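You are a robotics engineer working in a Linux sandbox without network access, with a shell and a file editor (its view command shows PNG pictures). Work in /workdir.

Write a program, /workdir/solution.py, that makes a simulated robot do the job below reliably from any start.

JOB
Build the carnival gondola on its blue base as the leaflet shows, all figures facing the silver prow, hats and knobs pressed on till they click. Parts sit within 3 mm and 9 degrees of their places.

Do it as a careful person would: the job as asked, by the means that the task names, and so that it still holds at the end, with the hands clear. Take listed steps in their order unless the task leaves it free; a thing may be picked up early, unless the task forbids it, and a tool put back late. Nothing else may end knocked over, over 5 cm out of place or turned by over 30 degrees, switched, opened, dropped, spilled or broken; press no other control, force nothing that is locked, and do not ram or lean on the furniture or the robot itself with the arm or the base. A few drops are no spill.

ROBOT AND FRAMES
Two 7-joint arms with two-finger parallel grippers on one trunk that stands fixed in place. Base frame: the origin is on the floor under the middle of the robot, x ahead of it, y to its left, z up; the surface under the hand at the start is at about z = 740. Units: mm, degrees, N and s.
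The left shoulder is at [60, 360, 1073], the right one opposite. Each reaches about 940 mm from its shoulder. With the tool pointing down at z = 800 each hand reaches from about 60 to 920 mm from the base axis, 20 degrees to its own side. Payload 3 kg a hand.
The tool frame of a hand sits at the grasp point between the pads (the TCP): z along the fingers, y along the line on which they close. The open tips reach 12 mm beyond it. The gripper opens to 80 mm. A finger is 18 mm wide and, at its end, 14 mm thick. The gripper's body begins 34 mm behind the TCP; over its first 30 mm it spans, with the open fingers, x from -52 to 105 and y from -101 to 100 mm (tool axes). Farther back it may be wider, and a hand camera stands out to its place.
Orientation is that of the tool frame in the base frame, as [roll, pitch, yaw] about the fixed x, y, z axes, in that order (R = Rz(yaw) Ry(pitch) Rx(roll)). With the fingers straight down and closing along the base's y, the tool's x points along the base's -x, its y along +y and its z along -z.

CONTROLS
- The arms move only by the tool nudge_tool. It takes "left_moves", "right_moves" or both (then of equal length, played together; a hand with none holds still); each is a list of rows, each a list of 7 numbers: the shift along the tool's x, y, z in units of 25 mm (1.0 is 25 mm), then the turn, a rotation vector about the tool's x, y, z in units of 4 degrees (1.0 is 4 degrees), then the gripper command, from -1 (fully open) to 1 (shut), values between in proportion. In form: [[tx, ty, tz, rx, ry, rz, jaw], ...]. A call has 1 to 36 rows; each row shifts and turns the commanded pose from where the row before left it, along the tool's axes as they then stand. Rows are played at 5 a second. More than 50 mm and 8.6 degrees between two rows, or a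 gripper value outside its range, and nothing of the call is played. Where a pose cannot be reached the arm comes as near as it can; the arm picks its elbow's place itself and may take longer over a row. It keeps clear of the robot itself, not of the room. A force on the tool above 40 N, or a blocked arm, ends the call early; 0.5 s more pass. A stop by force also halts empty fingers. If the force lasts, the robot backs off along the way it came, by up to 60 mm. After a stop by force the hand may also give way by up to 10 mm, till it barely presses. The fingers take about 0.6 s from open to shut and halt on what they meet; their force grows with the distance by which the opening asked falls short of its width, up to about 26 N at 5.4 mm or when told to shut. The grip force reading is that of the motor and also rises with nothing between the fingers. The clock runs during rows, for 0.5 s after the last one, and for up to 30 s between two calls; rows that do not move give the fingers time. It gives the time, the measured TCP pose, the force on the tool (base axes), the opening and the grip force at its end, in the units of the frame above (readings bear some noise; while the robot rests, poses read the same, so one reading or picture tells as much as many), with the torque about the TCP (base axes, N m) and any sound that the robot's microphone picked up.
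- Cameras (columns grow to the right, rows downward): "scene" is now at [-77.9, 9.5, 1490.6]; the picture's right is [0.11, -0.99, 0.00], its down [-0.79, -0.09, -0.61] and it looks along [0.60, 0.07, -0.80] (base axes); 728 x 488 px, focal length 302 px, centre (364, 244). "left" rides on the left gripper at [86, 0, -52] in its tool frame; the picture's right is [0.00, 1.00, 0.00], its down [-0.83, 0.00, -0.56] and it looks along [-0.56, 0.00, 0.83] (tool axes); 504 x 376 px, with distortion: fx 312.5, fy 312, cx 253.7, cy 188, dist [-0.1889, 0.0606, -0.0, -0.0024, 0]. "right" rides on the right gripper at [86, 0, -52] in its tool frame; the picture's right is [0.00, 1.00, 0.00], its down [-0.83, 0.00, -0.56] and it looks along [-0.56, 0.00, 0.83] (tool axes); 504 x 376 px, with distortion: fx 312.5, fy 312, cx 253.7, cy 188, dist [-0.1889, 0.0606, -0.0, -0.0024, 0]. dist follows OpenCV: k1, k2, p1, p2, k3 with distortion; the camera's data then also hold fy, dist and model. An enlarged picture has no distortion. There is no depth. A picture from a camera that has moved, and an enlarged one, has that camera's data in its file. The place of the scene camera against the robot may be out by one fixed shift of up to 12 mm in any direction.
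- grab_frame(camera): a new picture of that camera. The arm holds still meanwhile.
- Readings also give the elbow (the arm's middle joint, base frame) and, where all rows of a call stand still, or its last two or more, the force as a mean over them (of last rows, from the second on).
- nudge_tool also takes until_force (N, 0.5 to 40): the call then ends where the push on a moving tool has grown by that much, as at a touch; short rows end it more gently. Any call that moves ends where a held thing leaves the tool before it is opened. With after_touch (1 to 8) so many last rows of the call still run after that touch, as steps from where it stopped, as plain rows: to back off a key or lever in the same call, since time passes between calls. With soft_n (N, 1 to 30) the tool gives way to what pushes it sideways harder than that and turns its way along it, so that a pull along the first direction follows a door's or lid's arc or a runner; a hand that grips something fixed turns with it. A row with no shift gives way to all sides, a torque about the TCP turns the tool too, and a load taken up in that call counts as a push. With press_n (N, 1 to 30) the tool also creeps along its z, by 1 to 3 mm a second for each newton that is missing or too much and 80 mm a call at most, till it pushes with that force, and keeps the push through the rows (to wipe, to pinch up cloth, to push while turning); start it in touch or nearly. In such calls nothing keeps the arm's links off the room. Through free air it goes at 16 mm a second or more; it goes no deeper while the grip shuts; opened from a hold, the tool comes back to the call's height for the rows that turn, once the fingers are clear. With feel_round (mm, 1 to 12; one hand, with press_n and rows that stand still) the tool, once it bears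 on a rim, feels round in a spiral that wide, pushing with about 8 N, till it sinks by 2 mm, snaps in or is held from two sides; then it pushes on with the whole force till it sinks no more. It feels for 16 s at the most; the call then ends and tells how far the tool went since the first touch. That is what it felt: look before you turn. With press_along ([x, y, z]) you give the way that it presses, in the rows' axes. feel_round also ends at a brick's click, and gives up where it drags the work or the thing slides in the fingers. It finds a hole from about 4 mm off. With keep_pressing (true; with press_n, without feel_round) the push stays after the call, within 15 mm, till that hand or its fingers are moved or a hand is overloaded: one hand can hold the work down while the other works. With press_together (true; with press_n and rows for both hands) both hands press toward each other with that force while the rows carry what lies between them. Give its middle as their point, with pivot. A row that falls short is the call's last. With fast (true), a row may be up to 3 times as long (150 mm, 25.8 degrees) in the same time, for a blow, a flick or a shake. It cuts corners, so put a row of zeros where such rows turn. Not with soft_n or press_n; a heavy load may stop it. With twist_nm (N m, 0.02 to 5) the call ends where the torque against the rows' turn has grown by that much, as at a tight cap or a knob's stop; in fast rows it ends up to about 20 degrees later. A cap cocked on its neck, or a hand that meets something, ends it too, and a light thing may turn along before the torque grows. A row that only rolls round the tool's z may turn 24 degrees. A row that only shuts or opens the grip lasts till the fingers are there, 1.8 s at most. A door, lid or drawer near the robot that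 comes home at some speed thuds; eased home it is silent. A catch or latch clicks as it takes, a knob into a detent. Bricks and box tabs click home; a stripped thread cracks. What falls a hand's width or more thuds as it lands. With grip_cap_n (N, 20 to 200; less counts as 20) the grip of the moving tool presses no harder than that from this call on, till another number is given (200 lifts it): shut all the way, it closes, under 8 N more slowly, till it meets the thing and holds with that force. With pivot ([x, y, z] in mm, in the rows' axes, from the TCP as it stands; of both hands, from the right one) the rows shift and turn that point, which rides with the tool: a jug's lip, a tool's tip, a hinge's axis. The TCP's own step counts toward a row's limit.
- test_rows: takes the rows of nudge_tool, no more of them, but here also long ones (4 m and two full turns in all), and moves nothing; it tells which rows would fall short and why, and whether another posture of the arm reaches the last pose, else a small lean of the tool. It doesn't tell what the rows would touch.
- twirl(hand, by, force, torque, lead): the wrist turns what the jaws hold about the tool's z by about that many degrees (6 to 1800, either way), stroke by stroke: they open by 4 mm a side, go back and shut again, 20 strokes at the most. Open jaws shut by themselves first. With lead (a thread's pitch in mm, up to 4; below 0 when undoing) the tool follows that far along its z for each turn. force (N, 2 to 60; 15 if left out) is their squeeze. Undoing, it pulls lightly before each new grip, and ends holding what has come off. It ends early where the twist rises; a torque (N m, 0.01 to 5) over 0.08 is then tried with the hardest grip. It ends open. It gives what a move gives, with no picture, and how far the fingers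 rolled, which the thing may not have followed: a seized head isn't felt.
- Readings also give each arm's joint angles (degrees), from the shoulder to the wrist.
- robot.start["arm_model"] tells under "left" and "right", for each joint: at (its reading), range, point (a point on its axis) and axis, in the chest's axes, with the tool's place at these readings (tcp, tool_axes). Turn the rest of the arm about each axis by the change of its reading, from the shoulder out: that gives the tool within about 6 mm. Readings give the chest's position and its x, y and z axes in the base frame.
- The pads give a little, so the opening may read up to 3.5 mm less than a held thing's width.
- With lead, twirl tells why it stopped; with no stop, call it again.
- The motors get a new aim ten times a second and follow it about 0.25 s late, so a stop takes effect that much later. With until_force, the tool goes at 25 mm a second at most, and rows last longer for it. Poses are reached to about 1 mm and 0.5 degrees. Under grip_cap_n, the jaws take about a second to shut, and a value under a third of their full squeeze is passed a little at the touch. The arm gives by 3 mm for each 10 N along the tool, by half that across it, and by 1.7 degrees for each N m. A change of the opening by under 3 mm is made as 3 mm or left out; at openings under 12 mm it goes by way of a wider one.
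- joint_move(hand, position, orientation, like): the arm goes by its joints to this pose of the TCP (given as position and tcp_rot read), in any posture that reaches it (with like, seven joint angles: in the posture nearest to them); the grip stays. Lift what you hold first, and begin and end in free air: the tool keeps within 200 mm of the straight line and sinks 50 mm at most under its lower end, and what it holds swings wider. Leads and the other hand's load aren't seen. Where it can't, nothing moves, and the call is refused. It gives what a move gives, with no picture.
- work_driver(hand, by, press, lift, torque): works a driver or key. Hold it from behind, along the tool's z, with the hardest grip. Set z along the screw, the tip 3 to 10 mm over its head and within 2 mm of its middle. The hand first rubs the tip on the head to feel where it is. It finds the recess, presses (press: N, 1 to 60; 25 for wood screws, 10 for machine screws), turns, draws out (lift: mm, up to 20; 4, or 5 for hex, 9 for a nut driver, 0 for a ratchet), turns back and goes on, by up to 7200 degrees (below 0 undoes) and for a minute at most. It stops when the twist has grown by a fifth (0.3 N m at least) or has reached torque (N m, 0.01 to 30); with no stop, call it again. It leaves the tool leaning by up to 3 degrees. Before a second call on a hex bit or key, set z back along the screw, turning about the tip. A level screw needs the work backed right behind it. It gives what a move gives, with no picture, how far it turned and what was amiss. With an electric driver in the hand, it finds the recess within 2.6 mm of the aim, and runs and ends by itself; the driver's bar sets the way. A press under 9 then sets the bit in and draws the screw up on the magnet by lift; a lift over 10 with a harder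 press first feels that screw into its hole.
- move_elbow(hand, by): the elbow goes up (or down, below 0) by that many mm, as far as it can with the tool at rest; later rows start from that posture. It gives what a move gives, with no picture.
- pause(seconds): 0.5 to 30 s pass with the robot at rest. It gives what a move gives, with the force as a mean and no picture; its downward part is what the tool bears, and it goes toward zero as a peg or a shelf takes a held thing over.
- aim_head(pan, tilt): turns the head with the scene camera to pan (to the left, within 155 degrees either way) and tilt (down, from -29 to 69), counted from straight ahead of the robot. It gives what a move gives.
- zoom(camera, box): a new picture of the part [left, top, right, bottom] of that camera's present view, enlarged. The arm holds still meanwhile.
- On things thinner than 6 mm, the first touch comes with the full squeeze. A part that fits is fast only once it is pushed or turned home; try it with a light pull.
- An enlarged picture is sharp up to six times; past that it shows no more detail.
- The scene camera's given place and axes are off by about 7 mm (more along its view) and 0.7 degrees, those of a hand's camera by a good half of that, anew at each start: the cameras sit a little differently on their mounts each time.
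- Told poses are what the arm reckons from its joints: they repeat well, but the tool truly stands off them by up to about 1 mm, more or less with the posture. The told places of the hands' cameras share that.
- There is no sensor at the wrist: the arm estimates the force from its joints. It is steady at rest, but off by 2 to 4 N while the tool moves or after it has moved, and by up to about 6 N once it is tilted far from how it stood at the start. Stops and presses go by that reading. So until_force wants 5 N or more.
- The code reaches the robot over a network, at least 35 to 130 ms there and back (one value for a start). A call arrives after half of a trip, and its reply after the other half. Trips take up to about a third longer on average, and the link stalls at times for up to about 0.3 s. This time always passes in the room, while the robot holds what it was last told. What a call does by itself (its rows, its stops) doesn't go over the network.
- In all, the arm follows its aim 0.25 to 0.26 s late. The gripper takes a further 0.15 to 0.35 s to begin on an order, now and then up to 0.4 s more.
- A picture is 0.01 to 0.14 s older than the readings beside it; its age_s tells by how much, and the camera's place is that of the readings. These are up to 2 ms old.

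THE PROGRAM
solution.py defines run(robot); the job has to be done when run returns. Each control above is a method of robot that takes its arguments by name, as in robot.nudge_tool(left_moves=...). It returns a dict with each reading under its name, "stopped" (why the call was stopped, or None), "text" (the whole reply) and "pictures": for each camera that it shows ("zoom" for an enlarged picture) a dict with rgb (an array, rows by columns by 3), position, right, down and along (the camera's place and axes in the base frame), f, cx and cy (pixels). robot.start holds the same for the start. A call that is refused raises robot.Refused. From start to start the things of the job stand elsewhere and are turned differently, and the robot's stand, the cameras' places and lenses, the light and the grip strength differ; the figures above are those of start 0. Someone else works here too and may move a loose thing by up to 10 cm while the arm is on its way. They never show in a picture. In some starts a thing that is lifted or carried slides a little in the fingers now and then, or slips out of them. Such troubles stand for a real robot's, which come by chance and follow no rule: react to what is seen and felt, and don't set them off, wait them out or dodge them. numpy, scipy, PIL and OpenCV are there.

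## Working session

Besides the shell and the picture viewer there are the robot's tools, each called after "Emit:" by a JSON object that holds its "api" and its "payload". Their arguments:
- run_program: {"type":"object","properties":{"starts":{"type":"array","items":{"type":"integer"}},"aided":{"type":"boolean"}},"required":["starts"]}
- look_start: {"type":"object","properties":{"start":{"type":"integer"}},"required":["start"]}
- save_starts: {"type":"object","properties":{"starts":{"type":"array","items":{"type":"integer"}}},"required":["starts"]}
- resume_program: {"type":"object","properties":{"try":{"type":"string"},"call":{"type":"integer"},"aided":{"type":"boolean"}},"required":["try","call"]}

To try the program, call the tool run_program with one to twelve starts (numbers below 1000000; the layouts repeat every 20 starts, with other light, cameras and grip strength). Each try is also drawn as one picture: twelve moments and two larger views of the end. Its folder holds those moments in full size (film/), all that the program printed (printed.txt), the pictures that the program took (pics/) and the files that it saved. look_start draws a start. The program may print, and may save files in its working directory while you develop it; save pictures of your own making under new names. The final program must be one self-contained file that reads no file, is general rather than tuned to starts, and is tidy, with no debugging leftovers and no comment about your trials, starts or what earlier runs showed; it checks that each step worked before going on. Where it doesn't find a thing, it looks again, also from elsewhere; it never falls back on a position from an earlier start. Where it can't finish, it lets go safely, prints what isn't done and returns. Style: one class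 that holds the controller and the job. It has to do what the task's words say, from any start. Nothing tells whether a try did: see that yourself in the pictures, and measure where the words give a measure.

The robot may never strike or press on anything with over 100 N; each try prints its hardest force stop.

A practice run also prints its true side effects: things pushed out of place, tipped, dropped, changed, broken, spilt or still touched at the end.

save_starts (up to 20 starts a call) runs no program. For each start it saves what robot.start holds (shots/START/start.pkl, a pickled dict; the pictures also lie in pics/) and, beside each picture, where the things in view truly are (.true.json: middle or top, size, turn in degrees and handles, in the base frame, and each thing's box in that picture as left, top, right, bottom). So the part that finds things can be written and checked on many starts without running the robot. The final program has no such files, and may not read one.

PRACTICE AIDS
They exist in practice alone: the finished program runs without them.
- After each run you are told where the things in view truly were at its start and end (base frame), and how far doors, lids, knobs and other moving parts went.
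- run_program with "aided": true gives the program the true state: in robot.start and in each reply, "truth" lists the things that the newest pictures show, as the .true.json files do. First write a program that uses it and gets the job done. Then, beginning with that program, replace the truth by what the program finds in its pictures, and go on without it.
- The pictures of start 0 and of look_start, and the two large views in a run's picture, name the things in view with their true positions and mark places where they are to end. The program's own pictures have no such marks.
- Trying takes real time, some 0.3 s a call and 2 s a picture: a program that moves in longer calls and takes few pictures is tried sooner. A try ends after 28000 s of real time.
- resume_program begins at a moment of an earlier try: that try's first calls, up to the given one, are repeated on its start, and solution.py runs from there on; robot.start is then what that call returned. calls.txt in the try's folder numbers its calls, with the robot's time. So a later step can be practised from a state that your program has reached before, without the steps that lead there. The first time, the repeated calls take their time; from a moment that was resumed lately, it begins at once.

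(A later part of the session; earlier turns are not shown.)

Emit:
{"api": "run_program", "payload": {"starts": [219,220,221,222,223,224,225,226,227,228]}}

```text
start 219: the program ran to its end; ended at 1151 s after 744 calls; force stops 0; side effects: none; picture: runs/031_start219/film.png
truly, at the start (base frame, mm): gondola hull middle [376.0, -128.0, 773.0], turned 104.0 degrees; red seat middle [362.0, 174.0, 772.0], turned -70.0 degrees; pink lady figure middle [581.0, 320.0, 776.0], turned 104.0 degrees; purple gentleman figure middle [376.0, 234.0, 776.0], turned 61.0 degrees; striped gondolier figure middle [635.0, 199.0, 765.0], turned -33.0 degrees; silver prow comb middle [583.0, -269.0, 793.0], turned -90.0 degrees; gold stern curl middle [523.0, -260.0, 783.0], turned -90.0 degrees; wooden oar middle [463.0, -279.0, 797.0], turned -90.0 degrees; little lantern middle [512.0, -338.0, 775.0], turned -79.0 degrees; red striped pole middle [533.0, -365.0, 810.0], turned -90.0 degrees; blue striped pole middle [468.0, -365.0, 810.0], turned -90.0 degrees; straw hat middle [430.0, 305.0, 756.0], turned 83.0 degrees; black hat middle [533.0, 329.0, 757.0], turned -90.0 degrees; gold knob middle [379.0, -367.0, 758.0], turned -156.0 degrees; gold knob middle [496.0, -310.0, 758.0], turned -95.0 degrees; gondola leaflet middle [786.0, -60.0, 873.0], turned -75.0 degrees
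truly, at the end (base frame, mm): gondola hull middle [525.0, -20.0, 789.0], turned -90.0 degrees; red seat middle [525.0, 17.0, 796.0], turned -90.0 degrees; pink lady figure middle [526.0, 14.0, 812.0], turned -90.0 degrees; purple gentleman figure middle [525.0, -48.0, 800.0], turned -91.0 degrees; striped gondolier figure middle [526.0, 60.0, 823.0], turned -92.0 degrees; silver prow comb middle [525.0, -148.0, 827.0], turned -90.0 degrees; gold stern curl middle [526.0, 99.0, 817.0], turned -90.0 degrees; wooden oar middle [487.0, 93.0, 796.0], turned -90.0 degrees; little lantern middle [525.0, -104.0, 807.0], turned -89.0 degrees; red striped pole middle [580.0, 15.0, 809.0], turned -53.0 degrees; blue striped pole middle [580.0, -59.0, 809.0], turned -62.0 degrees; straw hat middle [526.0, 60.0, 848.0], turned 67.0 degrees; black hat middle [525.0, -51.0, 825.0], turned -91.0 degrees; gold knob middle [580.0, -59.0, 868.0], turned -79.0 degrees; gold knob middle [580.0, 15.0, 868.0], turned -83.0 degrees; red tape gun middle [487.0, -786.0, 769.0], turned 10.0 degrees
The gondola is built.

start 220: the program ran to its end; ended at 1225 s after 776 calls; force stops 0; side effects: none; picture: runs/031_start220/film.png
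truly, at the start (base frame, mm): gondola hull middle [389.0, 73.0, 773.0], turned -81.0 degrees; red seat middle [553.0, 463.0, 766.0], turned 57.0 degrees; pink lady figure middle [377.0, 273.0, 776.0], turned -52.0 degrees; purple gentleman figure middle [634.0, 384.0, 765.0], turned 30.0 degrees; striped gondolier figure middle [490.0, 332.0, 776.0], turned 160.0 degrees; silver prow comb middle [583.0, -219.0, 793.0], turned -90.0 degrees; gold stern curl middle [523.0, -210.0, 783.0], turned -90.0 degrees; wooden oar middle [463.0, -229.0, 797.0], turned -90.0 degrees; little lantern middle [664.0, -273.0, 764.0], turned 150.0 degrees; red striped pole middle [533.0, -315.0, 810.0], turned -90.0 degrees; blue striped pole middle [468.0, -315.0, 810.0], turned -90.0 degrees; straw hat middle [626.0, 304.0, 752.0], turned 29.0 degrees; black hat middle [533.0, 379.0, 757.0], turned -90.0 degrees; gold knob middle [658.0, -308.0, 747.0], turned 66.0 degrees; gold knob middle [519.0, -263.0, 758.0], turned -109.0 degrees; canal base middle [533.0, 30.0, 763.0], turned -90.0 degrees
truly, at the end (base frame, mm): gondola hull middle [525.0, 30.0, 789.0], turned -90.0 degrees; red seat middle [525.0, 67.0, 796.0], turned -90.0 degrees; pink lady figure middle [525.0, 64.0, 812.0], turned -90.0 degrees; purple gentleman figure middle [525.0, 2.0, 800.0], turned -90.0 degrees; striped gondolier figure middle [525.0, 110.0, 823.0], turned -89.0 degrees; silver prow comb middle [525.0, -98.0, 827.0], turned -90.0 degrees; gold stern curl middle [524.0, 148.0, 817.0], turned -90.0 degrees; wooden oar middle [487.0, 143.0, 796.0], turned -90.0 degrees; little lantern middle [525.0, -55.0, 807.0], turned -90.0 degrees; red striped pole middle [580.0, 65.0, 809.0], turned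 -33.0 degrees; blue striped pole middle [580.0, -10.0, 809.0], turned -61.0 degrees; straw hat middle [525.0, 110.0, 847.0], turned 5.0 degrees; black hat middle [525.0, -2.0, 826.0], turned -90.0 degrees; gold knob middle [580.0, 65.0, 868.0], turned 26.0 degrees; red tape gun middle [487.0, -736.0, 769.0], turned 10.0 degrees; brown carton left bottom flap middle [408.0, -910.0, 748.0], turned to 0.0 degrees (shut 90.0, open 0.0)
truly, parts that move: brown carton left bottom flap turns from 90 (shut) to 0 (open) degrees: 0 at the start, 0 to 0 on the way, 0 at the end
Trouble: the fingers missed the straw hat
The gondola is built.

start 221: the program ran to its end; ended at 1632 s after 893 calls; force stops 0; side effects: none; picture: runs/031_start221/film.png
truly, at the start (base frame, mm): gondola hull middle [446.0, -120.0, 773.0], turned -90.0 degrees; red seat middle [587.0, 309.0, 767.0], turned 125.0 degrees; pink lady figure middle [679.0, 96.0, 765.0], turned 124.0 degrees; purple gentleman figure middle [404.0, 81.0, 776.0], turned 56.0 degrees; striped gondolier figure middle [462.0, 245.0, 776.0], turned -105.0 degrees; silver prow comb middle [633.0, -369.0, 793.0], turned -90.0 degrees; gold stern curl middle [573.0, -360.0, 783.0], turned -90.0 degrees; wooden oar middle [513.0, -379.0, 797.0], turned -90.0 degrees; little lantern middle [485.0, -339.0, 775.0], turned 131.0 degrees; red striped pole middle [583.0, -465.0, 810.0], turned -90.0 degrees; blue striped pole middle [518.0, -465.0, 810.0], turned -90.0 degrees; straw hat middle [404.0, 140.0, 756.0], turned -14.0 degrees; black hat middle [583.0, 229.0, 757.0], turned -90.0 degrees; gold knob middle [606.0, -404.0, 758.0], turned -26.0 degrees; gondola work board middle [508.0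, -120.0, 754.0], turned -90.0 degrees; canal base middle [583.0, -120.0, 763.0], turned -90.0 degrees
truly, at the end (base frame, mm): gondola hull middle [575.0, -120.0, 789.0], turned -90.0 degrees; red seat middle [575.0, -84.0, 796.0], turned -90.0 degrees; pink lady figure middle [575.0, -87.0, 812.0], turned -90.0 degrees; purple gentleman figure middle [575.0, -148.0, 800.0], turned -90.0 degrees; striped gondolier figure middle [575.0, -40.0, 823.0], turned -90.0 degrees; silver prow comb middle [574.0, -248.0, 827.0], turned -90.0 degrees; gold stern curl middle [575.0, -2.0, 817.0], turned -90.0 degrees; wooden oar middle [537.0, -7.0, 796.0], turned -90.0 degrees; little lantern middle [575.0, -205.0, 807.0], turned 90.0 degrees; red striped pole middle [630.0, -85.0, 809.0], turned -43.0 degrees; blue striped pole middle [630.0, -160.0, 809.0], turned -43.0 degrees; straw hat middle [575.0, -40.0, 847.0], turned -40.0 degrees; black hat middle [575.0, -152.0, 825.0], turned -91.0 degrees; gold knob middle [630.0, -85.0, 868.0], turned -88.0 degrees
Trouble: the seat is not where it was
The gondola is built.

start 222: the program ran to its end; ended at 1195 s after 748 calls; force stops 0; side effects: none; picture: runs/031_start222/film.png
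truly, at the start (base frame, mm): gondola hull middle [396.0, -20.0, 773.0], turned -90.0 degrees; red seat middle [417.0, 293.0, 772.0], turned -95.0 degrees; pink lady figure middle [435.0, 333.0, 776.0], turned 91.0 degrees; purple gentleman figure middle [328.0, 161.0, 776.0], turned 84.0 degrees; striped gondolier figure middle [339.0, 77.0, 776.0], turned -129.0 degrees; silver prow comb middle [583.0, -269.0, 793.0], turned -90.0 degrees; gold stern curl middle [523.0, -260.0, 783.0], turned -90.0 degrees; wooden oar middle [463.0, -279.0, 797.0], turned -90.0 degrees; little lantern middle [615.0, -318.0, 775.0], turned -77.0 degrees; red striped pole middle [533.0, -365.0, 810.0], turned -90.0 degrees; blue striped pole middle [468.0, -365.0, 810.0], turned -90.0 degrees; straw hat middle [600.0, 244.0, 756.0], turned 1.0 degrees; black hat middle [533.0, 329.0, 757.0], turned -90.0 degrees; folded teal t-shirt middle [613.0, -554.0, 771.0], turned -89.0 degrees; folded teal t-shirt middle [623.0, -550.0, 750.0], turned -91.0 degrees; canal base middle [533.0, -20.0, 763.0], turned -90.0 degrees
truly, at the end (base frame, mm): gondola hull middle [525.0, -20.0, 789.0], turned -90.0 degrees; red seat middle [525.0, 17.0, 796.0], turned -90.0 degrees; pink lady figure middle [526.0, 14.0, 812.0], turned -88.0 degrees; purple gentleman figure middle [525.0, -48.0, 800.0], turned -89.0 degrees; striped gondolier figure middle [525.0, 60.0, 823.0], turned -90.0 degrees; silver prow comb middle [525.0, -148.0, 827.0], turned -90.0 degrees; gold stern curl middle [525.0, 98.0, 817.0], turned -90.0 degrees; wooden oar middle [487.0, 93.0, 796.0], turned -90.0 degrees; little lantern middle [525.0, -105.0, 807.0], turned -90.0 degrees; red striped pole middle [580.0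, 15.0, 809.0], turned -50.0 degrees; blue striped pole middle [580.0, -60.0, 809.0], turned -54.0 degrees; straw hat middle [525.0, 60.0, 847.0], turned -15.0 degrees; black hat middle [525.0, -51.0, 825.0], turned -89.0 degrees; gold knob middle [580.0, 15.0, 868.0], turned -2.0 degrees; red tape gun middle [487.0, -786.0, 769.0], turned 10.0 degrees
Trouble: the first knob is not where it was
The gondola is built.

start 223: the program ran to its end; ended at 1934 s after 1097 calls; force stops 0; side effects: none; picture: runs/031_start223/film.png
truly, at the start (base frame, mm): gondola hull middle [396.0, 30.0, 773.0], turned -90.0 degrees; red seat middle [653.0, 357.0, 755.0], turned 134.0 degrees; pink lady figure middle [608.0, 283.0, 776.0], turned 97.0 degrees; purple gentleman figure middle [452.0, 313.0, 776.0], turned -73.0 degrees; striped gondolier figure middle [532.0, 461.0, 765.0], turned 27.0 degrees; silver prow comb middle [583.0, -220.0, 793.0], turned -90.0 degrees; gold stern curl middle [523.0, -211.0, 783.0], turned -90.0 degrees; wooden oar middle [463.0, -230.0, 797.0], turned -90.0 degrees; little lantern middle [560.0, -247.0, 775.0], turned -72.0 degrees; red striped pole middle [533.0, -315.0, 810.0], turned -90.0 degrees; blue striped pole middle [468.0, -315.0, 810.0], turned -90.0 degrees; straw hat middle [324.0, 204.0, 756.0], turned -28.0 degrees; black hat middle [533.0, 379.0, 757.0], turned -90.0 degrees; gold knob middle [494.0, -239.0, 758.0], turned -106.0 degrees; gold knob middle [508.0, -309.0, 758.0], turned -34.0 degrees; canal base middle [533.0, 30.0, 763.0], turned -90.0 degrees
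truly, at the end (base frame, mm): gondola hull middle [525.0, 29.0, 789.0], turned -90.0 degrees; red seat middle [343.0, 271.0, 768.0], turned -140.0 degrees; pink lady figure middle [608.0, 283.0, 776.0], turned 97.0 degrees; purple gentleman figure middle [525.0, 1.0, 800.0], turned -90.0 degrees; striped gondolier figure middle [525.0, 110.0, 823.0], turned -90.0 degrees; silver prow comb middle [525.0, -99.0, 827.0], turned -90.0 degrees; gold stern curl middle [525.0, 148.0, 817.0], turned -89.0 degrees; wooden oar middle [487.0, 142.0, 796.0], turned -90.0 degrees; little lantern middle [525.0, -56.0, 807.0], turned 0.0 degrees; red striped pole middle [580.0, 65.0, 809.0], turned -48.0 degrees; blue striped pole middle [580.0, -10.0, 809.0], turned -59.0 degrees; straw hat middle [525.0, 110.0, 847.0], turned -45.0 degrees; black hat middle [525.0, -2.0, 825.0], turned -91.0 degrees; red tape gun middle [487.0, -736.0, 769.0], turned 10.0 degrees; brown carton left bottom flap middle [408.0, -910.0, 748.0], turned to 0.0 degrees (shut 90.0, open 0.0)
truly, parts that move: brown carton left bottom flap turns from 90 (shut) to 0 (open) degrees: 0 at the start, 0 to 0 on the way, 0 at the end
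Trouble: the seat is not where it was
Trouble: the seat slipped out of the fingers
Trouble: stopped (right hand): the held thing left the tool; the commanded pose is now the measured one
Trouble: the seat slipped out of the fingers
Not in place: seat, lady

start 224: the program ran to its end; ended at 1131 s after 739 calls; force stops 0; side effects: none; picture: runs/031_start224/film.png
truly, at the start (base frame, mm): gondola hull middle [496.0, -20.0, 773.0], turned -90.0 degrees; red seat middle [438.0, 119.0, 772.0], turned 6.0 degrees; pink lady figure middle [652.0, 202.0, 776.0], turned 104.0 degrees; purple gentleman figure middle [640.0, 385.0, 776.0], turned -23.0 degrees; striped gondolier figure middle [536.0, 295.0, 776.0], turned -150.0 degrees; silver prow comb middle [683.0, -270.0, 793.0], turned -90.0 degrees; gold stern curl middle [623.0, -261.0, 783.0], turned -90.0 degrees; wooden oar middle [563.0, -280.0, 797.0], turned -90.0 degrees; little lantern middle [735.0, -355.0, 764.0], turned -20.0 degrees; red striped pole middle [633.0, -365.0, 810.0], turned -90.0 degrees; blue striped pole middle [568.0, -365.0, 810.0], turned -90.0 degrees; straw hat middle [600.0, 226.0, 756.0], turned 97.0 degrees; black hat middle [633.0, 329.0, 757.0], turned -90.0 degrees; gold knob middle [774.0, -247.0, 747.0], turned -179.0 degrees; gold knob middle [619.0, -334.0, 758.0], turned 66.0 degrees; gondola work board middle [558.0, -20.0, 754.0], turned -90.0 degrees
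truly, at the end (base frame, mm): gondola hull middle [625.0, -20.0, 789.0], turned -90.0 degrees; red seat middle [625.0, 17.0, 796.0], turned -91.0 degrees; pink lady figure middle [625.0, 14.0, 812.0], turned -92.0 degrees; purple gentleman figure middle [625.0, -48.0, 800.0], turned -92.0 degrees; striped gondolier figure middle [625.0, 60.0, 823.0], turned -90.0 degrees; silver prow comb middle [624.0, -148.0, 827.0], turned -90.0 degrees; gold stern curl middle [625.0, 98.0, 817.0], turned -90.0 degrees; wooden oar middle [587.0, 92.0, 796.0], turned -90.0 degrees; little lantern middle [625.0, -105.0, 807.0], turned 90.0 degrees; red striped pole middle [680.0, 14.0, 809.0], turned -69.0 degrees; blue striped pole middle [680.0, -61.0, 809.0], turned -67.0 degrees; straw hat middle [625.0, 60.0, 847.0], turned 69.0 degrees; black hat middle [625.0, -51.0, 825.0], turned -94.0 degrees; gold knob middle [680.0, -61.0, 868.0], turned -62.0 degrees; gold knob middle [680.0, 14.0, 868.0], turned -72.0 degrees
The gondola is built.

start 225: the program ran to its end; ended at 1192 s after 745 calls; force stops 0; side effects: none; picture: runs/031_start225/film.png
truly, at the start (base frame, mm): gondola hull middle [396.0, 30.0, 773.0], turned -90.0 degrees; red seat middle [421.0, 310.0, 772.0], turned 38.0 degrees; pink lady figure middle [464.0, 439.0, 776.0], turned 169.0 degrees; purple gentleman figure middle [383.0, 253.0, 776.0], turned -87.0 degrees; striped gondolier figure middle [652.0, 387.0, 749.0], turned -90.0 degrees; silver prow comb middle [583.0, -219.0, 793.0], turned -90.0 degrees; gold stern curl middle [523.0, -210.0, 783.0], turned -90.0 degrees; wooden oar middle [463.0, -229.0, 797.0], turned -90.0 degrees; little lantern middle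 [551.0, -246.0, 775.0], turned 88.0 degrees; red striped pole middle [533.0, -315.0, 810.0], turned -90.0 degrees; blue striped pole middle [468.0, -315.0, 810.0], turned -90.0 degrees; straw hat middle [684.0, 266.0, 745.0], turned 42.0 degrees; black hat middle [533.0, 379.0, 757.0], turned -90.0 degrees; gold knob middle [428.0, -189.0, 758.0], turned 66.0 degrees; gondola leaflet middle [792.0, -27.0, 873.0], turned -107.0 degrees; canal base middle [533.0, 30.0, 763.0], turned -90.0 degrees
truly, at the end (base frame, mm): gondola hull middle [525.0, 31.0, 789.0], turned -90.0 degrees; red seat middle [526.0, 68.0, 796.0], turned -90.0 degrees; pink lady figure middle [525.0, 64.0, 812.0], turned -90.0 degrees; purple gentleman figure middle [525.0, 3.0, 800.0], turned -90.0 degrees; striped gondolier figure middle [525.0, 110.0, 823.0], turned -92.0 degrees; silver prow comb middle [526.0, -98.0, 827.0], turned -90.0 degrees; gold stern curl middle [525.0, 149.0, 817.0], turned -90.0 degrees; wooden oar middle [487.0, 143.0, 796.0], turned -90.0 degrees; little lantern middle [526.0, -54.0, 807.0], turned 90.0 degrees; red striped pole middle [580.0, 66.0, 809.0], turned -38.0 degrees; blue striped pole middle [580.0, -10.0, 809.0], turned -57.0 degrees; straw hat middle [525.0, 110.0, 847.0], turned 27.0 degrees; black hat middle [525.0, -1.0, 825.0], turned -91.0 degrees; gold knob middle [580.0, -10.0, 868.0], turned 74.0 degrees; gold knob middle [580.0, 66.0, 868.0], turned 42.0 degrees; red tape gun middle [487.0, -736.0, 769.0], turned 10.0 degrees
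The gondola is built.

start 226: the program ran to its end; ended at 1001 s after 684 calls; force stops 0; side effects: none; picture: runs/031_start226/film.png
truly, at the start (base frame, mm): gondola hull middle [396.0, -20.0, 773.0], turned -90.0 degrees; red seat middle [444.0, 381.0, 772.0], turned -106.0 degrees; pink lady figure middle [310.0, 5.0, 776.0], turned 9.0 degrees; purple gentleman figure middle [616.0, 248.0, 776.0], turned 65.0 degrees; striped gondolier figure middle [339.0, 230.0, 776.0], turned 103.0 degrees; silver prow comb middle [583.0, -270.0, 793.0], turned -90.0 degrees; gold stern curl middle [523.0, -261.0, 783.0], turned -90.0 degrees; wooden oar middle [463.0, -280.0, 797.0], turned -90.0 degrees; little lantern middle [672.0, -302.0, 764.0], turned -153.0 degrees; red striped pole middle [533.0, -365.0, 810.0], turned -90.0 degrees; blue striped pole middle [468.0, -365.0, 810.0], turned -90.0 degrees; straw hat middle [705.0, 313.0, 745.0], turned -136.0 degrees; black hat middle [533.0, 329.0, 757.0], turned -90.0 degrees; canal base middle [533.0, -20.0, 763.0], turned -90.0 degrees; gondola work board middle [458.0, -20.0, 754.0], turned -90.0 degrees; folded teal t-shirt middle [613.0, -555.0, 771.0], turned -89.0 degrees
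truly, at the end (base frame, mm): gondola hull middle [525.0, -20.0, 789.0], turned -90.0 degrees; red seat middle [525.0, 16.0, 796.0], turned -90.0 degrees; pink lady figure middle [526.0, 13.0, 812.0], turned -90.0 degrees; purple gentleman figure middle [525.0, -48.0, 800.0], turned -91.0 degrees; striped gondolier figure middle [525.0, 60.0, 823.0], turned -89.0 degrees; silver prow comb middle [525.0, -149.0, 827.0], turned -90.0 degrees; gold stern curl middle [525.0, 98.0, 817.0], turned -90.0 degrees; wooden oar middle [487.0, 93.0, 796.0], turned -90.0 degrees; little lantern middle [525.0, -106.0, 807.0], turned -179.0 degrees; red striped pole middle [580.0, 15.0, 809.0], turned -51.0 degrees; blue striped pole middle [580.0, -60.0, 809.0], turned -58.0 degrees; straw hat middle [525.0, 60.0, 847.0], turned -166.0 degrees; black hat middle [524.0, -52.0, 826.0], turned -91.0 degrees; red tape gun middle [487.0, -786.0, 769.0], turned 10.0 degrees
The gondola is built.

start 227: the program ran to its end; ended at 1291 s after 821 calls; force stops 0; side effects: none; picture: runs/031_start227/film.png
truly, at the start (base frame, mm): gondola hull middle [396.0, -20.0, 773.0], turned -90.0 degrees; red seat middle [338.0, 163.0, 772.0], turned -88.0 degrees; pink lady figure middle [408.0, 336.0, 776.0], turned -9.0 degrees; purple gentleman figure middle [509.0, 226.0, 776.0], turned -122.0 degrees; striped gondolier figure middle [534.0, 294.0, 776.0], turned -179.0 degrees; silver prow comb middle [583.0, -269.0, 793.0], turned -90.0 degrees; gold stern curl middle [523.0, -260.0, 783.0], turned -90.0 degrees; wooden oar middle [463.0, -279.0, 797.0], turned -90.0 degrees; little lantern middle [655.0, -231.0, 764.0], turned -178.0 degrees; red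 striped pole middle [533.0, -365.0, 810.0], turned -90.0 degrees; blue striped pole middle [468.0, -365.0, 810.0], turned -90.0 degrees; straw hat middle [407.0, 259.0, 756.0], turned 175.0 degrees; black hat middle [533.0, 329.0, 757.0], turned -90.0 degrees; gold knob middle [427.0, -267.0, 758.0], turned -88.0 degrees; gold knob middle [546.0, -277.0, 758.0], turned 121.0 degrees; canal base middle [533.0, -20.0, 763.0], turned -90.0 degrees
truly, at the end (base frame, mm): gondola hull middle [525.0, -20.0, 789.0], turned -90.0 degrees; red seat middle [525.0, 17.0, 796.0], turned -90.0 degrees; pink lady figure middle [525.0, 15.0, 812.0], turned -90.0 degrees; purple gentleman figure middle [525.0, -47.0, 800.0], turned -91.0 degrees; striped gondolier figure middle [526.0, 60.0, 823.0], turned -90.0 degrees; silver prow comb middle [524.0, -148.0, 827.0], turned -90.0 degrees; gold stern curl middle [526.0, 99.0, 817.0], turned -90.0 degrees; wooden oar middle [488.0, 93.0, 796.0], turned -90.0 degrees; little lantern middle [524.0, -105.0, 807.0], turned 179.0 degrees; red striped pole middle [580.0, 15.0, 809.0], turned -68.0 degrees; blue striped pole middle [580.0, -60.0, 809.0], turned -61.0 degrees; straw hat middle [526.0, 60.0, 847.0], turned 163.0 degrees; black hat middle [525.0, -51.0, 825.0], turned -91.0 degrees; gold knob middle [580.0, 15.0, 868.0], turned -72.0 degrees; gold knob middle [580.0, -60.0, 868.0], turned -56.0 degrees; red tape gun middle [487.0, -786.0, 769.0], turned 10.0 degrees
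Trouble: the oar does not go in
The gondola is built.

start 228: the program ran to its end; ended at 1726 s after 938 calls; force stops 0; side effects: none; picture: runs/031_start228/film.png
truly, at the start (base frame, mm): gondola hull middle [396.0, -20.0, 773.0], turned -90.0 degrees; red seat middle [595.0, 358.0, 772.0], turned -98.0 degrees; pink lady figure middle [344.0, 205.0, 776.0], turned -131.0 degrees; purple gentleman figure middle [434.0, 343.0, 776.0], turned -154.0 degrees; striped gondolier figure middle [334.0, 8.0, 776.0], turned -123.0 degrees; silver prow comb middle [583.0, -269.0, 793.0], turned -90.0 degrees; gold stern curl middle [523.0, -260.0, 783.0], turned -90.0 degrees; wooden oar middle [463.0, -279.0, 797.0], turned -90.0 degrees; little lantern middle [661.0, -249.0, 764.0], turned -67.0 degrees; red striped pole middle [533.0, -365.0, 810.0], turned -90.0 degrees; blue striped pole middle [468.0, -365.0, 810.0], turned -90.0 degrees; straw hat middle [665.0, 260.0, 745.0], turned -116.0 degrees; black hat middle [533.0, 329.0, 757.0], turned -90.0 degrees; gold knob middle [647.0, -301.0, 747.0], turned -76.0 degrees; gold knob middle [551.0, -229.0, 758.0], turned -19.0 degrees; folded teal t-shirt middle [613.0, -554.0, 771.0], turned -89.0 degrees
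truly, at the end (base frame, mm): gondola hull middle [525.0, -20.0, 789.0], turned -90.0 degrees; red seat middle [525.0, 17.0, 796.0], turned -90.0 degrees; pink lady figure middle [525.0, 13.0, 812.0], turned -90.0 degrees; purple gentleman figure middle [525.0, -48.0, 800.0], turned -90.0 degrees; striped gondolier figure middle [525.0, 60.0, 823.0], turned -89.0 degrees; silver prow comb middle [525.0, -148.0, 827.0], turned -90.0 degrees; gold stern curl middle [525.0, 98.0, 817.0], turned -90.0 degrees; wooden oar middle [487.0, 93.0, 796.0], turned -90.0 degrees; little lantern middle [525.0, -105.0, 807.0], turned 0.0 degrees; red striped pole middle [580.0, 15.0, 809.0], turned -60.0 degrees; blue striped pole middle [581.0, -59.0, 809.0], turned -51.0 degrees; straw hat middle [525.0, 60.0, 848.0], turned -129.0 degrees; black hat middle [525.0, -51.0, 826.0], turned -90.0 degrees; gold knob middle [580.0, 15.0, 868.0], turned -48.0 degrees; red tape gun middle [487.0, -786.0, 769.0], turned 10.0 degrees
Trouble: the lantern does not go in
The gondola is built.
```

```bash
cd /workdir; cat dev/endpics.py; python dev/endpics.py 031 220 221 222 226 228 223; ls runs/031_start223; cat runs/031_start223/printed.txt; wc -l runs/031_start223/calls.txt
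```

```text
import sys,glob,json,os,cv2,numpy as np
run=sys.argv[1]; starts=sys.argv[2:]
rows=[]
for s in starts:
    d=f'runs/{run}_start{s}/pics'
    fs=sorted(glob.glob(d+'/*_zoom.png'),key=lambda p:int(os.path.basename(p).split('_')[0]))
    last=[fs[-1]]; n=lambda p:int(os.path.basename(p).split('_')[0])
    for p in fs[-2::-1]:
        if n(last[-1])-n(p)==1: last.append(p)
        else: break
    tiles=[(cv2.imread(p),json.load(open(p[:-4]+'.json'))) for p in last]
    st=np.array([[-j['cx'],-j['cy']] for _,j in tiles]); st-=st.min(0)
    W,H=(st.max(0)+[504,376]).astype(int)+1
    im=np.zeros((H,W,3),np.uint8)
    for (t,j),(x,y) in zip(tiles,st.round().astype(int)): im[y:y+t.shape[0],x:x+t.shape[1]]=t[:H-y,:W-x]
    if tiles[0][1]['down'][2]>0: im=im[::-1,::-1].copy()
    k=min(760/W,500/H); im=cv2.resize(im,None,fx=k,fy=k,interpolation=cv2.INTER_AREA)
    o=np.zeros((500,760,3),np.uint8); o[:im.shape[0],:im.shape[1]]=im[:500,:760]
    cv2.putText(o,s,(5,25),0,0.9,(0,255,255),2); rows.append(o)
if len(rows)%2: rows.append(0*rows[0])
cv2.imwrite('/tmp/m.png',np.vstack([np.hstack(rows[i:i+2]) for i in range(0,len(rows),2)]))
calls.txt
film
film.png
pics
printed.txt
solution.py
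Trouble: the seat is not where it was
Trouble: the seat slipped out of the fingers
Trouble: stopped (right hand): the held thing left the tool; the commanded pose is now the measured one
Trouble: the seat slipped out of the fingers
Not in place: seat, lady
1097 runs/031_start223/calls.txt
```

View /tmp/m.png

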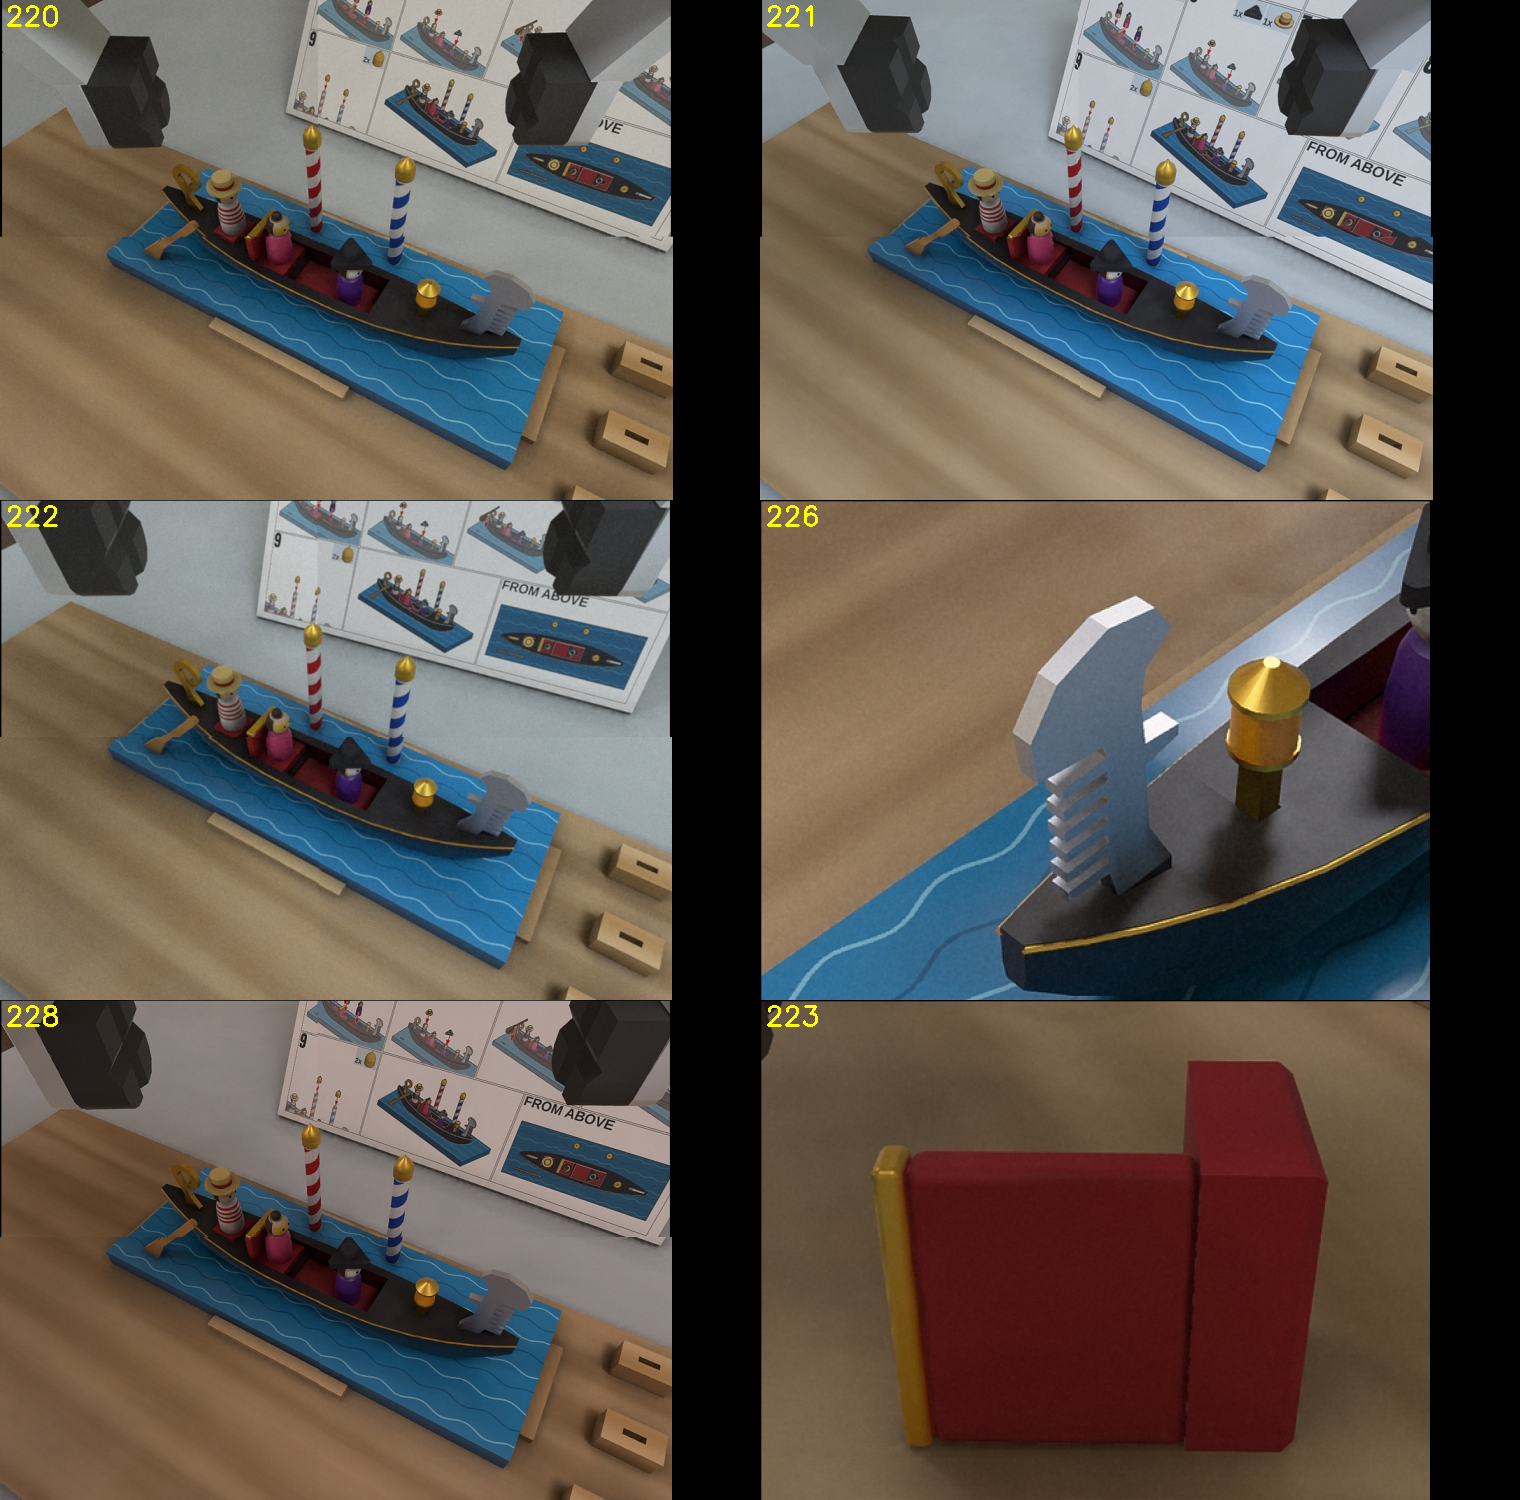

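View /workdir/runs/031_start223/film.png

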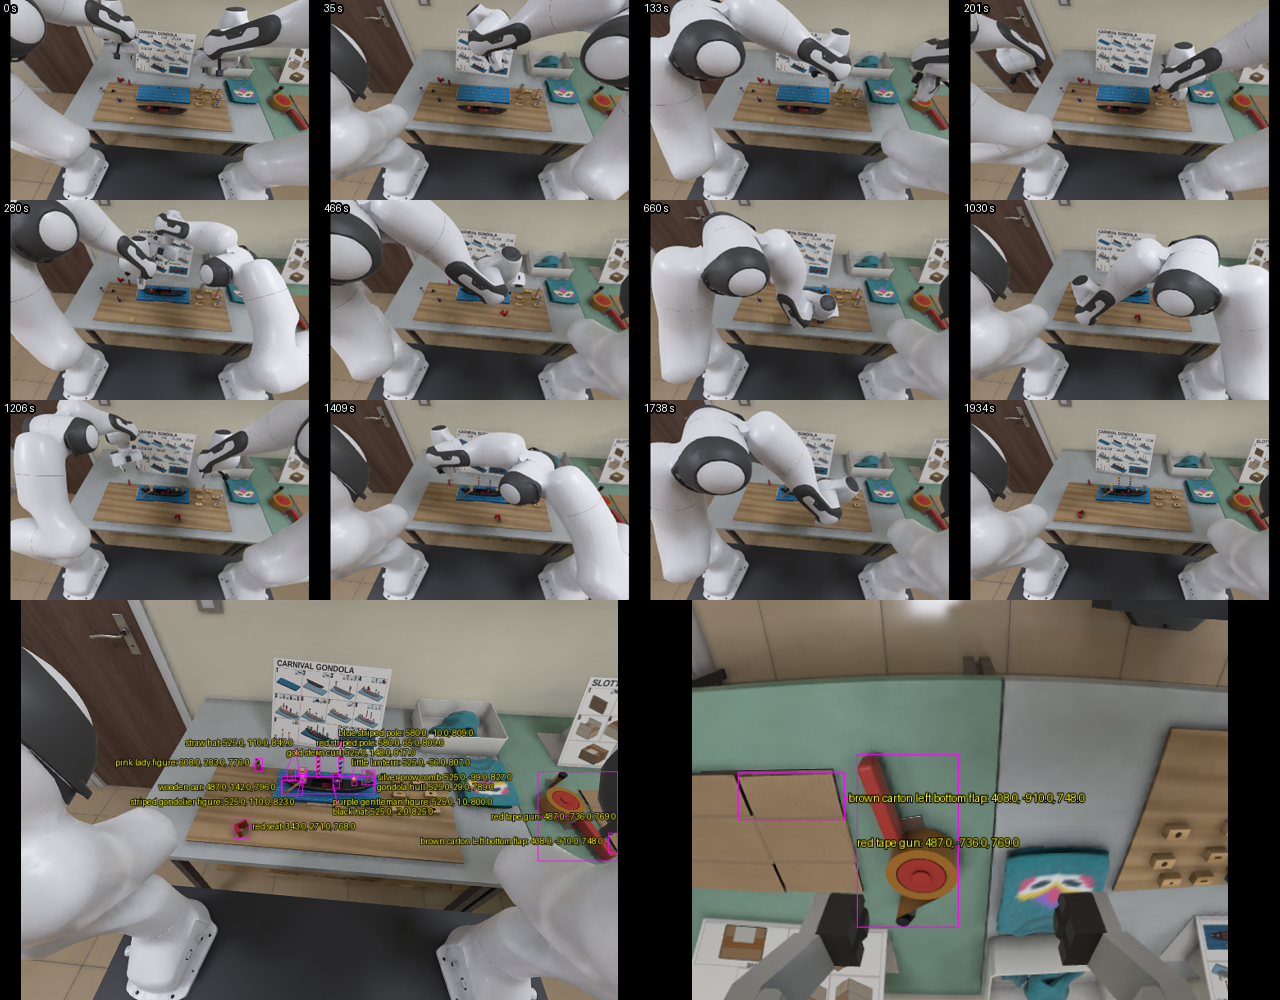

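```bash
cd /workdir && cat dev/cl.py; head -5 runs/031_start223/calls.txt | cut -c1-300; ls runs/031_start223/pics | wc -l; ls runs/031_start223/pics | tail -5; grep -n "seat" src/2_models.py; sed -n 1,221p src/2_models.py | grep -n "def grip" -A12; sed -n '/^def kit/,$p' src/2_models.py
```

```text
"""python dev/cl.py RUN hand first last : calls of a run"""
import pickle,sys,numpy as np
run,h,a,b=sys.argv[1:5]; f=open('/workdir/runs/%s/rec.pkl'%run,'rb')
for i in range(int(b)+1):
    n,k,o=pickle.load(f)
    if i>=int(a) and n!='zoom':
        w=k.get('hand') or ','.join('%s%d'%(x[0],len(v)) for x,v in k.items() if 'moves' in x)
        print(i,n[:5],w,*([o] if isinstance(o,str) else [o[h+'_position'],o[h+'_wrist_force'],o[h+'_width'],o[h+'_gripper_force'],*([np.round(o[h+'_joint angles']).astype(int)] if len(sys.argv)>5 else [])]))
1 0.3 s zoom
2 2.8 s joint_move
3 4.7 s joint_move
4 6.8 s joint_move
5 8.5 s nudge_tool
522
977_zoom.png
993_zoom.json
993_zoom.png
996_zoom.json
996_zoom.png
91:def seat_shell():
178:    """The parts in the leaflet's order, each with its seat on its parent, the depth to which it goes in
180:    def part(name, shell, parent, seat, depth, symmetry, grips, clicks=False, usual=0.7):
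181:        return Record(name=name, mesh=mesh(shell), pose=None, parent=parent, seat=shift(*seat), depth=depth,
183:                      measured=False, seated=False, clicked=False, done=False)
202:        part("seat", seat_shell(), "hull", (-36.9, 0, 8), 17, 1, backrest),
205:        part("lady", figure_shell("pink", "gold", bun), "seat", (3, 0, 12), 10, 1, head),
171:def grip(point, width, ways, lean, slack=6.0, cost=0.0):
172-    """Where the middle of the pads goes on a part and how thick it is there. The fingers close level, in one
173-    of these ways (degrees about z; None for any); the tool may lean so far about that line and sit so much higher."""
174-    return Record(point=point, width=width, ways=ways, lean=lean, slack=slack, cost=cost)
175-
176-
177-def kit():
178-    """The parts in the leaflet's order, each with its seat on its parent, the depth to which it goes in
179-    and the number of turns about z that look the same."""
180-    def part(name, shell, parent, seat, depth, symmetry, grips, clicks=False, usual=0.7):
181-        return Record(name=name, mesh=mesh(shell), pose=None, parent=parent, seat=shift(*seat), depth=depth,
182-                      symmetry=symmetry, grips=grips, clicks=clicks, usual=usual, views=[], misses=[], searches=0,
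183-                      measured=False, seated=False, clicked=False, done=False)
def kit():
    """The parts in the leaflet's order, each with its seat on its parent, the depth to which it goes in
    and the number of turns about z that look the same."""
    def part(name, shell, parent, seat, depth, symmetry, grips, clicks=False, usual=0.7):
        return Record(name=name, mesh=mesh(shell), pose=None, parent=parent, seat=shift(*seat), depth=depth,
                      symmetry=symmetry, grips=grips, clicks=clicks, usual=usual, views=[], misses=[], searches=0,
                      measured=False, seated=False, clicked=False, done=False)

    def jersey(point):
        return "red stripes" if point[2] > 13 else "white"

    across, along = (0, 180), (90, 270)
    beam = [grip((x, 0, 19), 50, across, 15, 3, abs(x) / 10) for x in (0, -15, 15, -30, 30)]
    shaft = [grip((x, 0, z), 4, across, 60, 4, x / 40) for x, z in ((7, 24), (27, 49), (38, 61), (49, 73))]
    backrest = [grip((-12.2, 0, 33), 5.7, along, 90, 4), grip((-12.2, 0, 31), 33, across, 90, 4, 0.3),
                grip((-7, 0, 31), 33, across, 90, 7, 1.0)]
    head = [grip((0, 0, 37), 17, None, 90, 4)]
    stem = [grip((0, 0, 85), 11, None, 90, 9)]
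    drum = [grip((0, 0, 5.5), 14, None, 90, 7.5)]
    brim = [grip(apply(turn(z=way), (3.3, 0, 9)), 25, (way + 90, way + 270), 0, 3) for way in (0, 120, 240)]
    spike, bun = round_peg(2.2, 44.5, 49.8), ball(3.96, 46.05, -25, 85, "hair")
    return [
        part("hull", hull_shell(), "base", (0, -8, 0), 8, 1, beam, usual=0.52),
        part("curl", curl_shell(), "hull", (-119, 0, 22), 14, 1, [grip((0.5, 0, 46), 4, across, 45)]),
        part("comb", comb_shell(), "hull", (119, 0, 22), 14, 1, [grip((10, 0, 65.5), 4, across, 45, 4)]),
        part("seat", seat_shell(), "hull", (-36.9, 0, 8), 17, 1, backrest),
        part("lantern", lantern_shell(), "hull", (85, 0, 17), 12, 4, [grip((0, 0, 35), 14, None, 90, 7)]),
        part("gondolier", figure_shell(jersey, None, spike), "hull", (-80, 0, 31), 10, 1, head),
        part("lady", figure_shell("pink", "gold", bun), "seat", (3, 0, 12), 10, 1, head),
        part("gentleman", figure_shell("purple", "white", spike), "hull", (28, 0, 8), 10, 1, head),
        part("straw hat", straw_hat_shell(), "gondolier", (0, 0, 44), 6, ROUND,
             [grip((0, 0, 11), 15, None, 0, 3.5)], True),
        part("black hat", black_hat_shell(), "gentleman", (0, 0, 44), 6, 3, brim, True),
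        part("oar", oar_shell(), "base", (-140, -46, -12), 12, 1, shaft),
        part("red pole", pole_shell("red stripes"), "base", (-35, 47, -12.5), 12.5, ROUND, stem, usual=0.57),
        part("blue pole", pole_shell("blue stripes"), "base", (40, 47, -12.5), 12.5, ROUND, stem, usual=0.57),
        part("first knob", knob_shell(), "red pole", (0, 0, 104.5), 5.5, ROUND, drum, True),
        part("second knob", knob_shell(), "blue pole", (0, 0, 104.5), 5.5, ROUND, drum, True),
    ]


FINGER, PALM = mesh(finger_shell(), 3), mesh(palm_shell(), 10)
BASE_ON_BOARD = mesh(base_shell() + board_shell(), 20)
```

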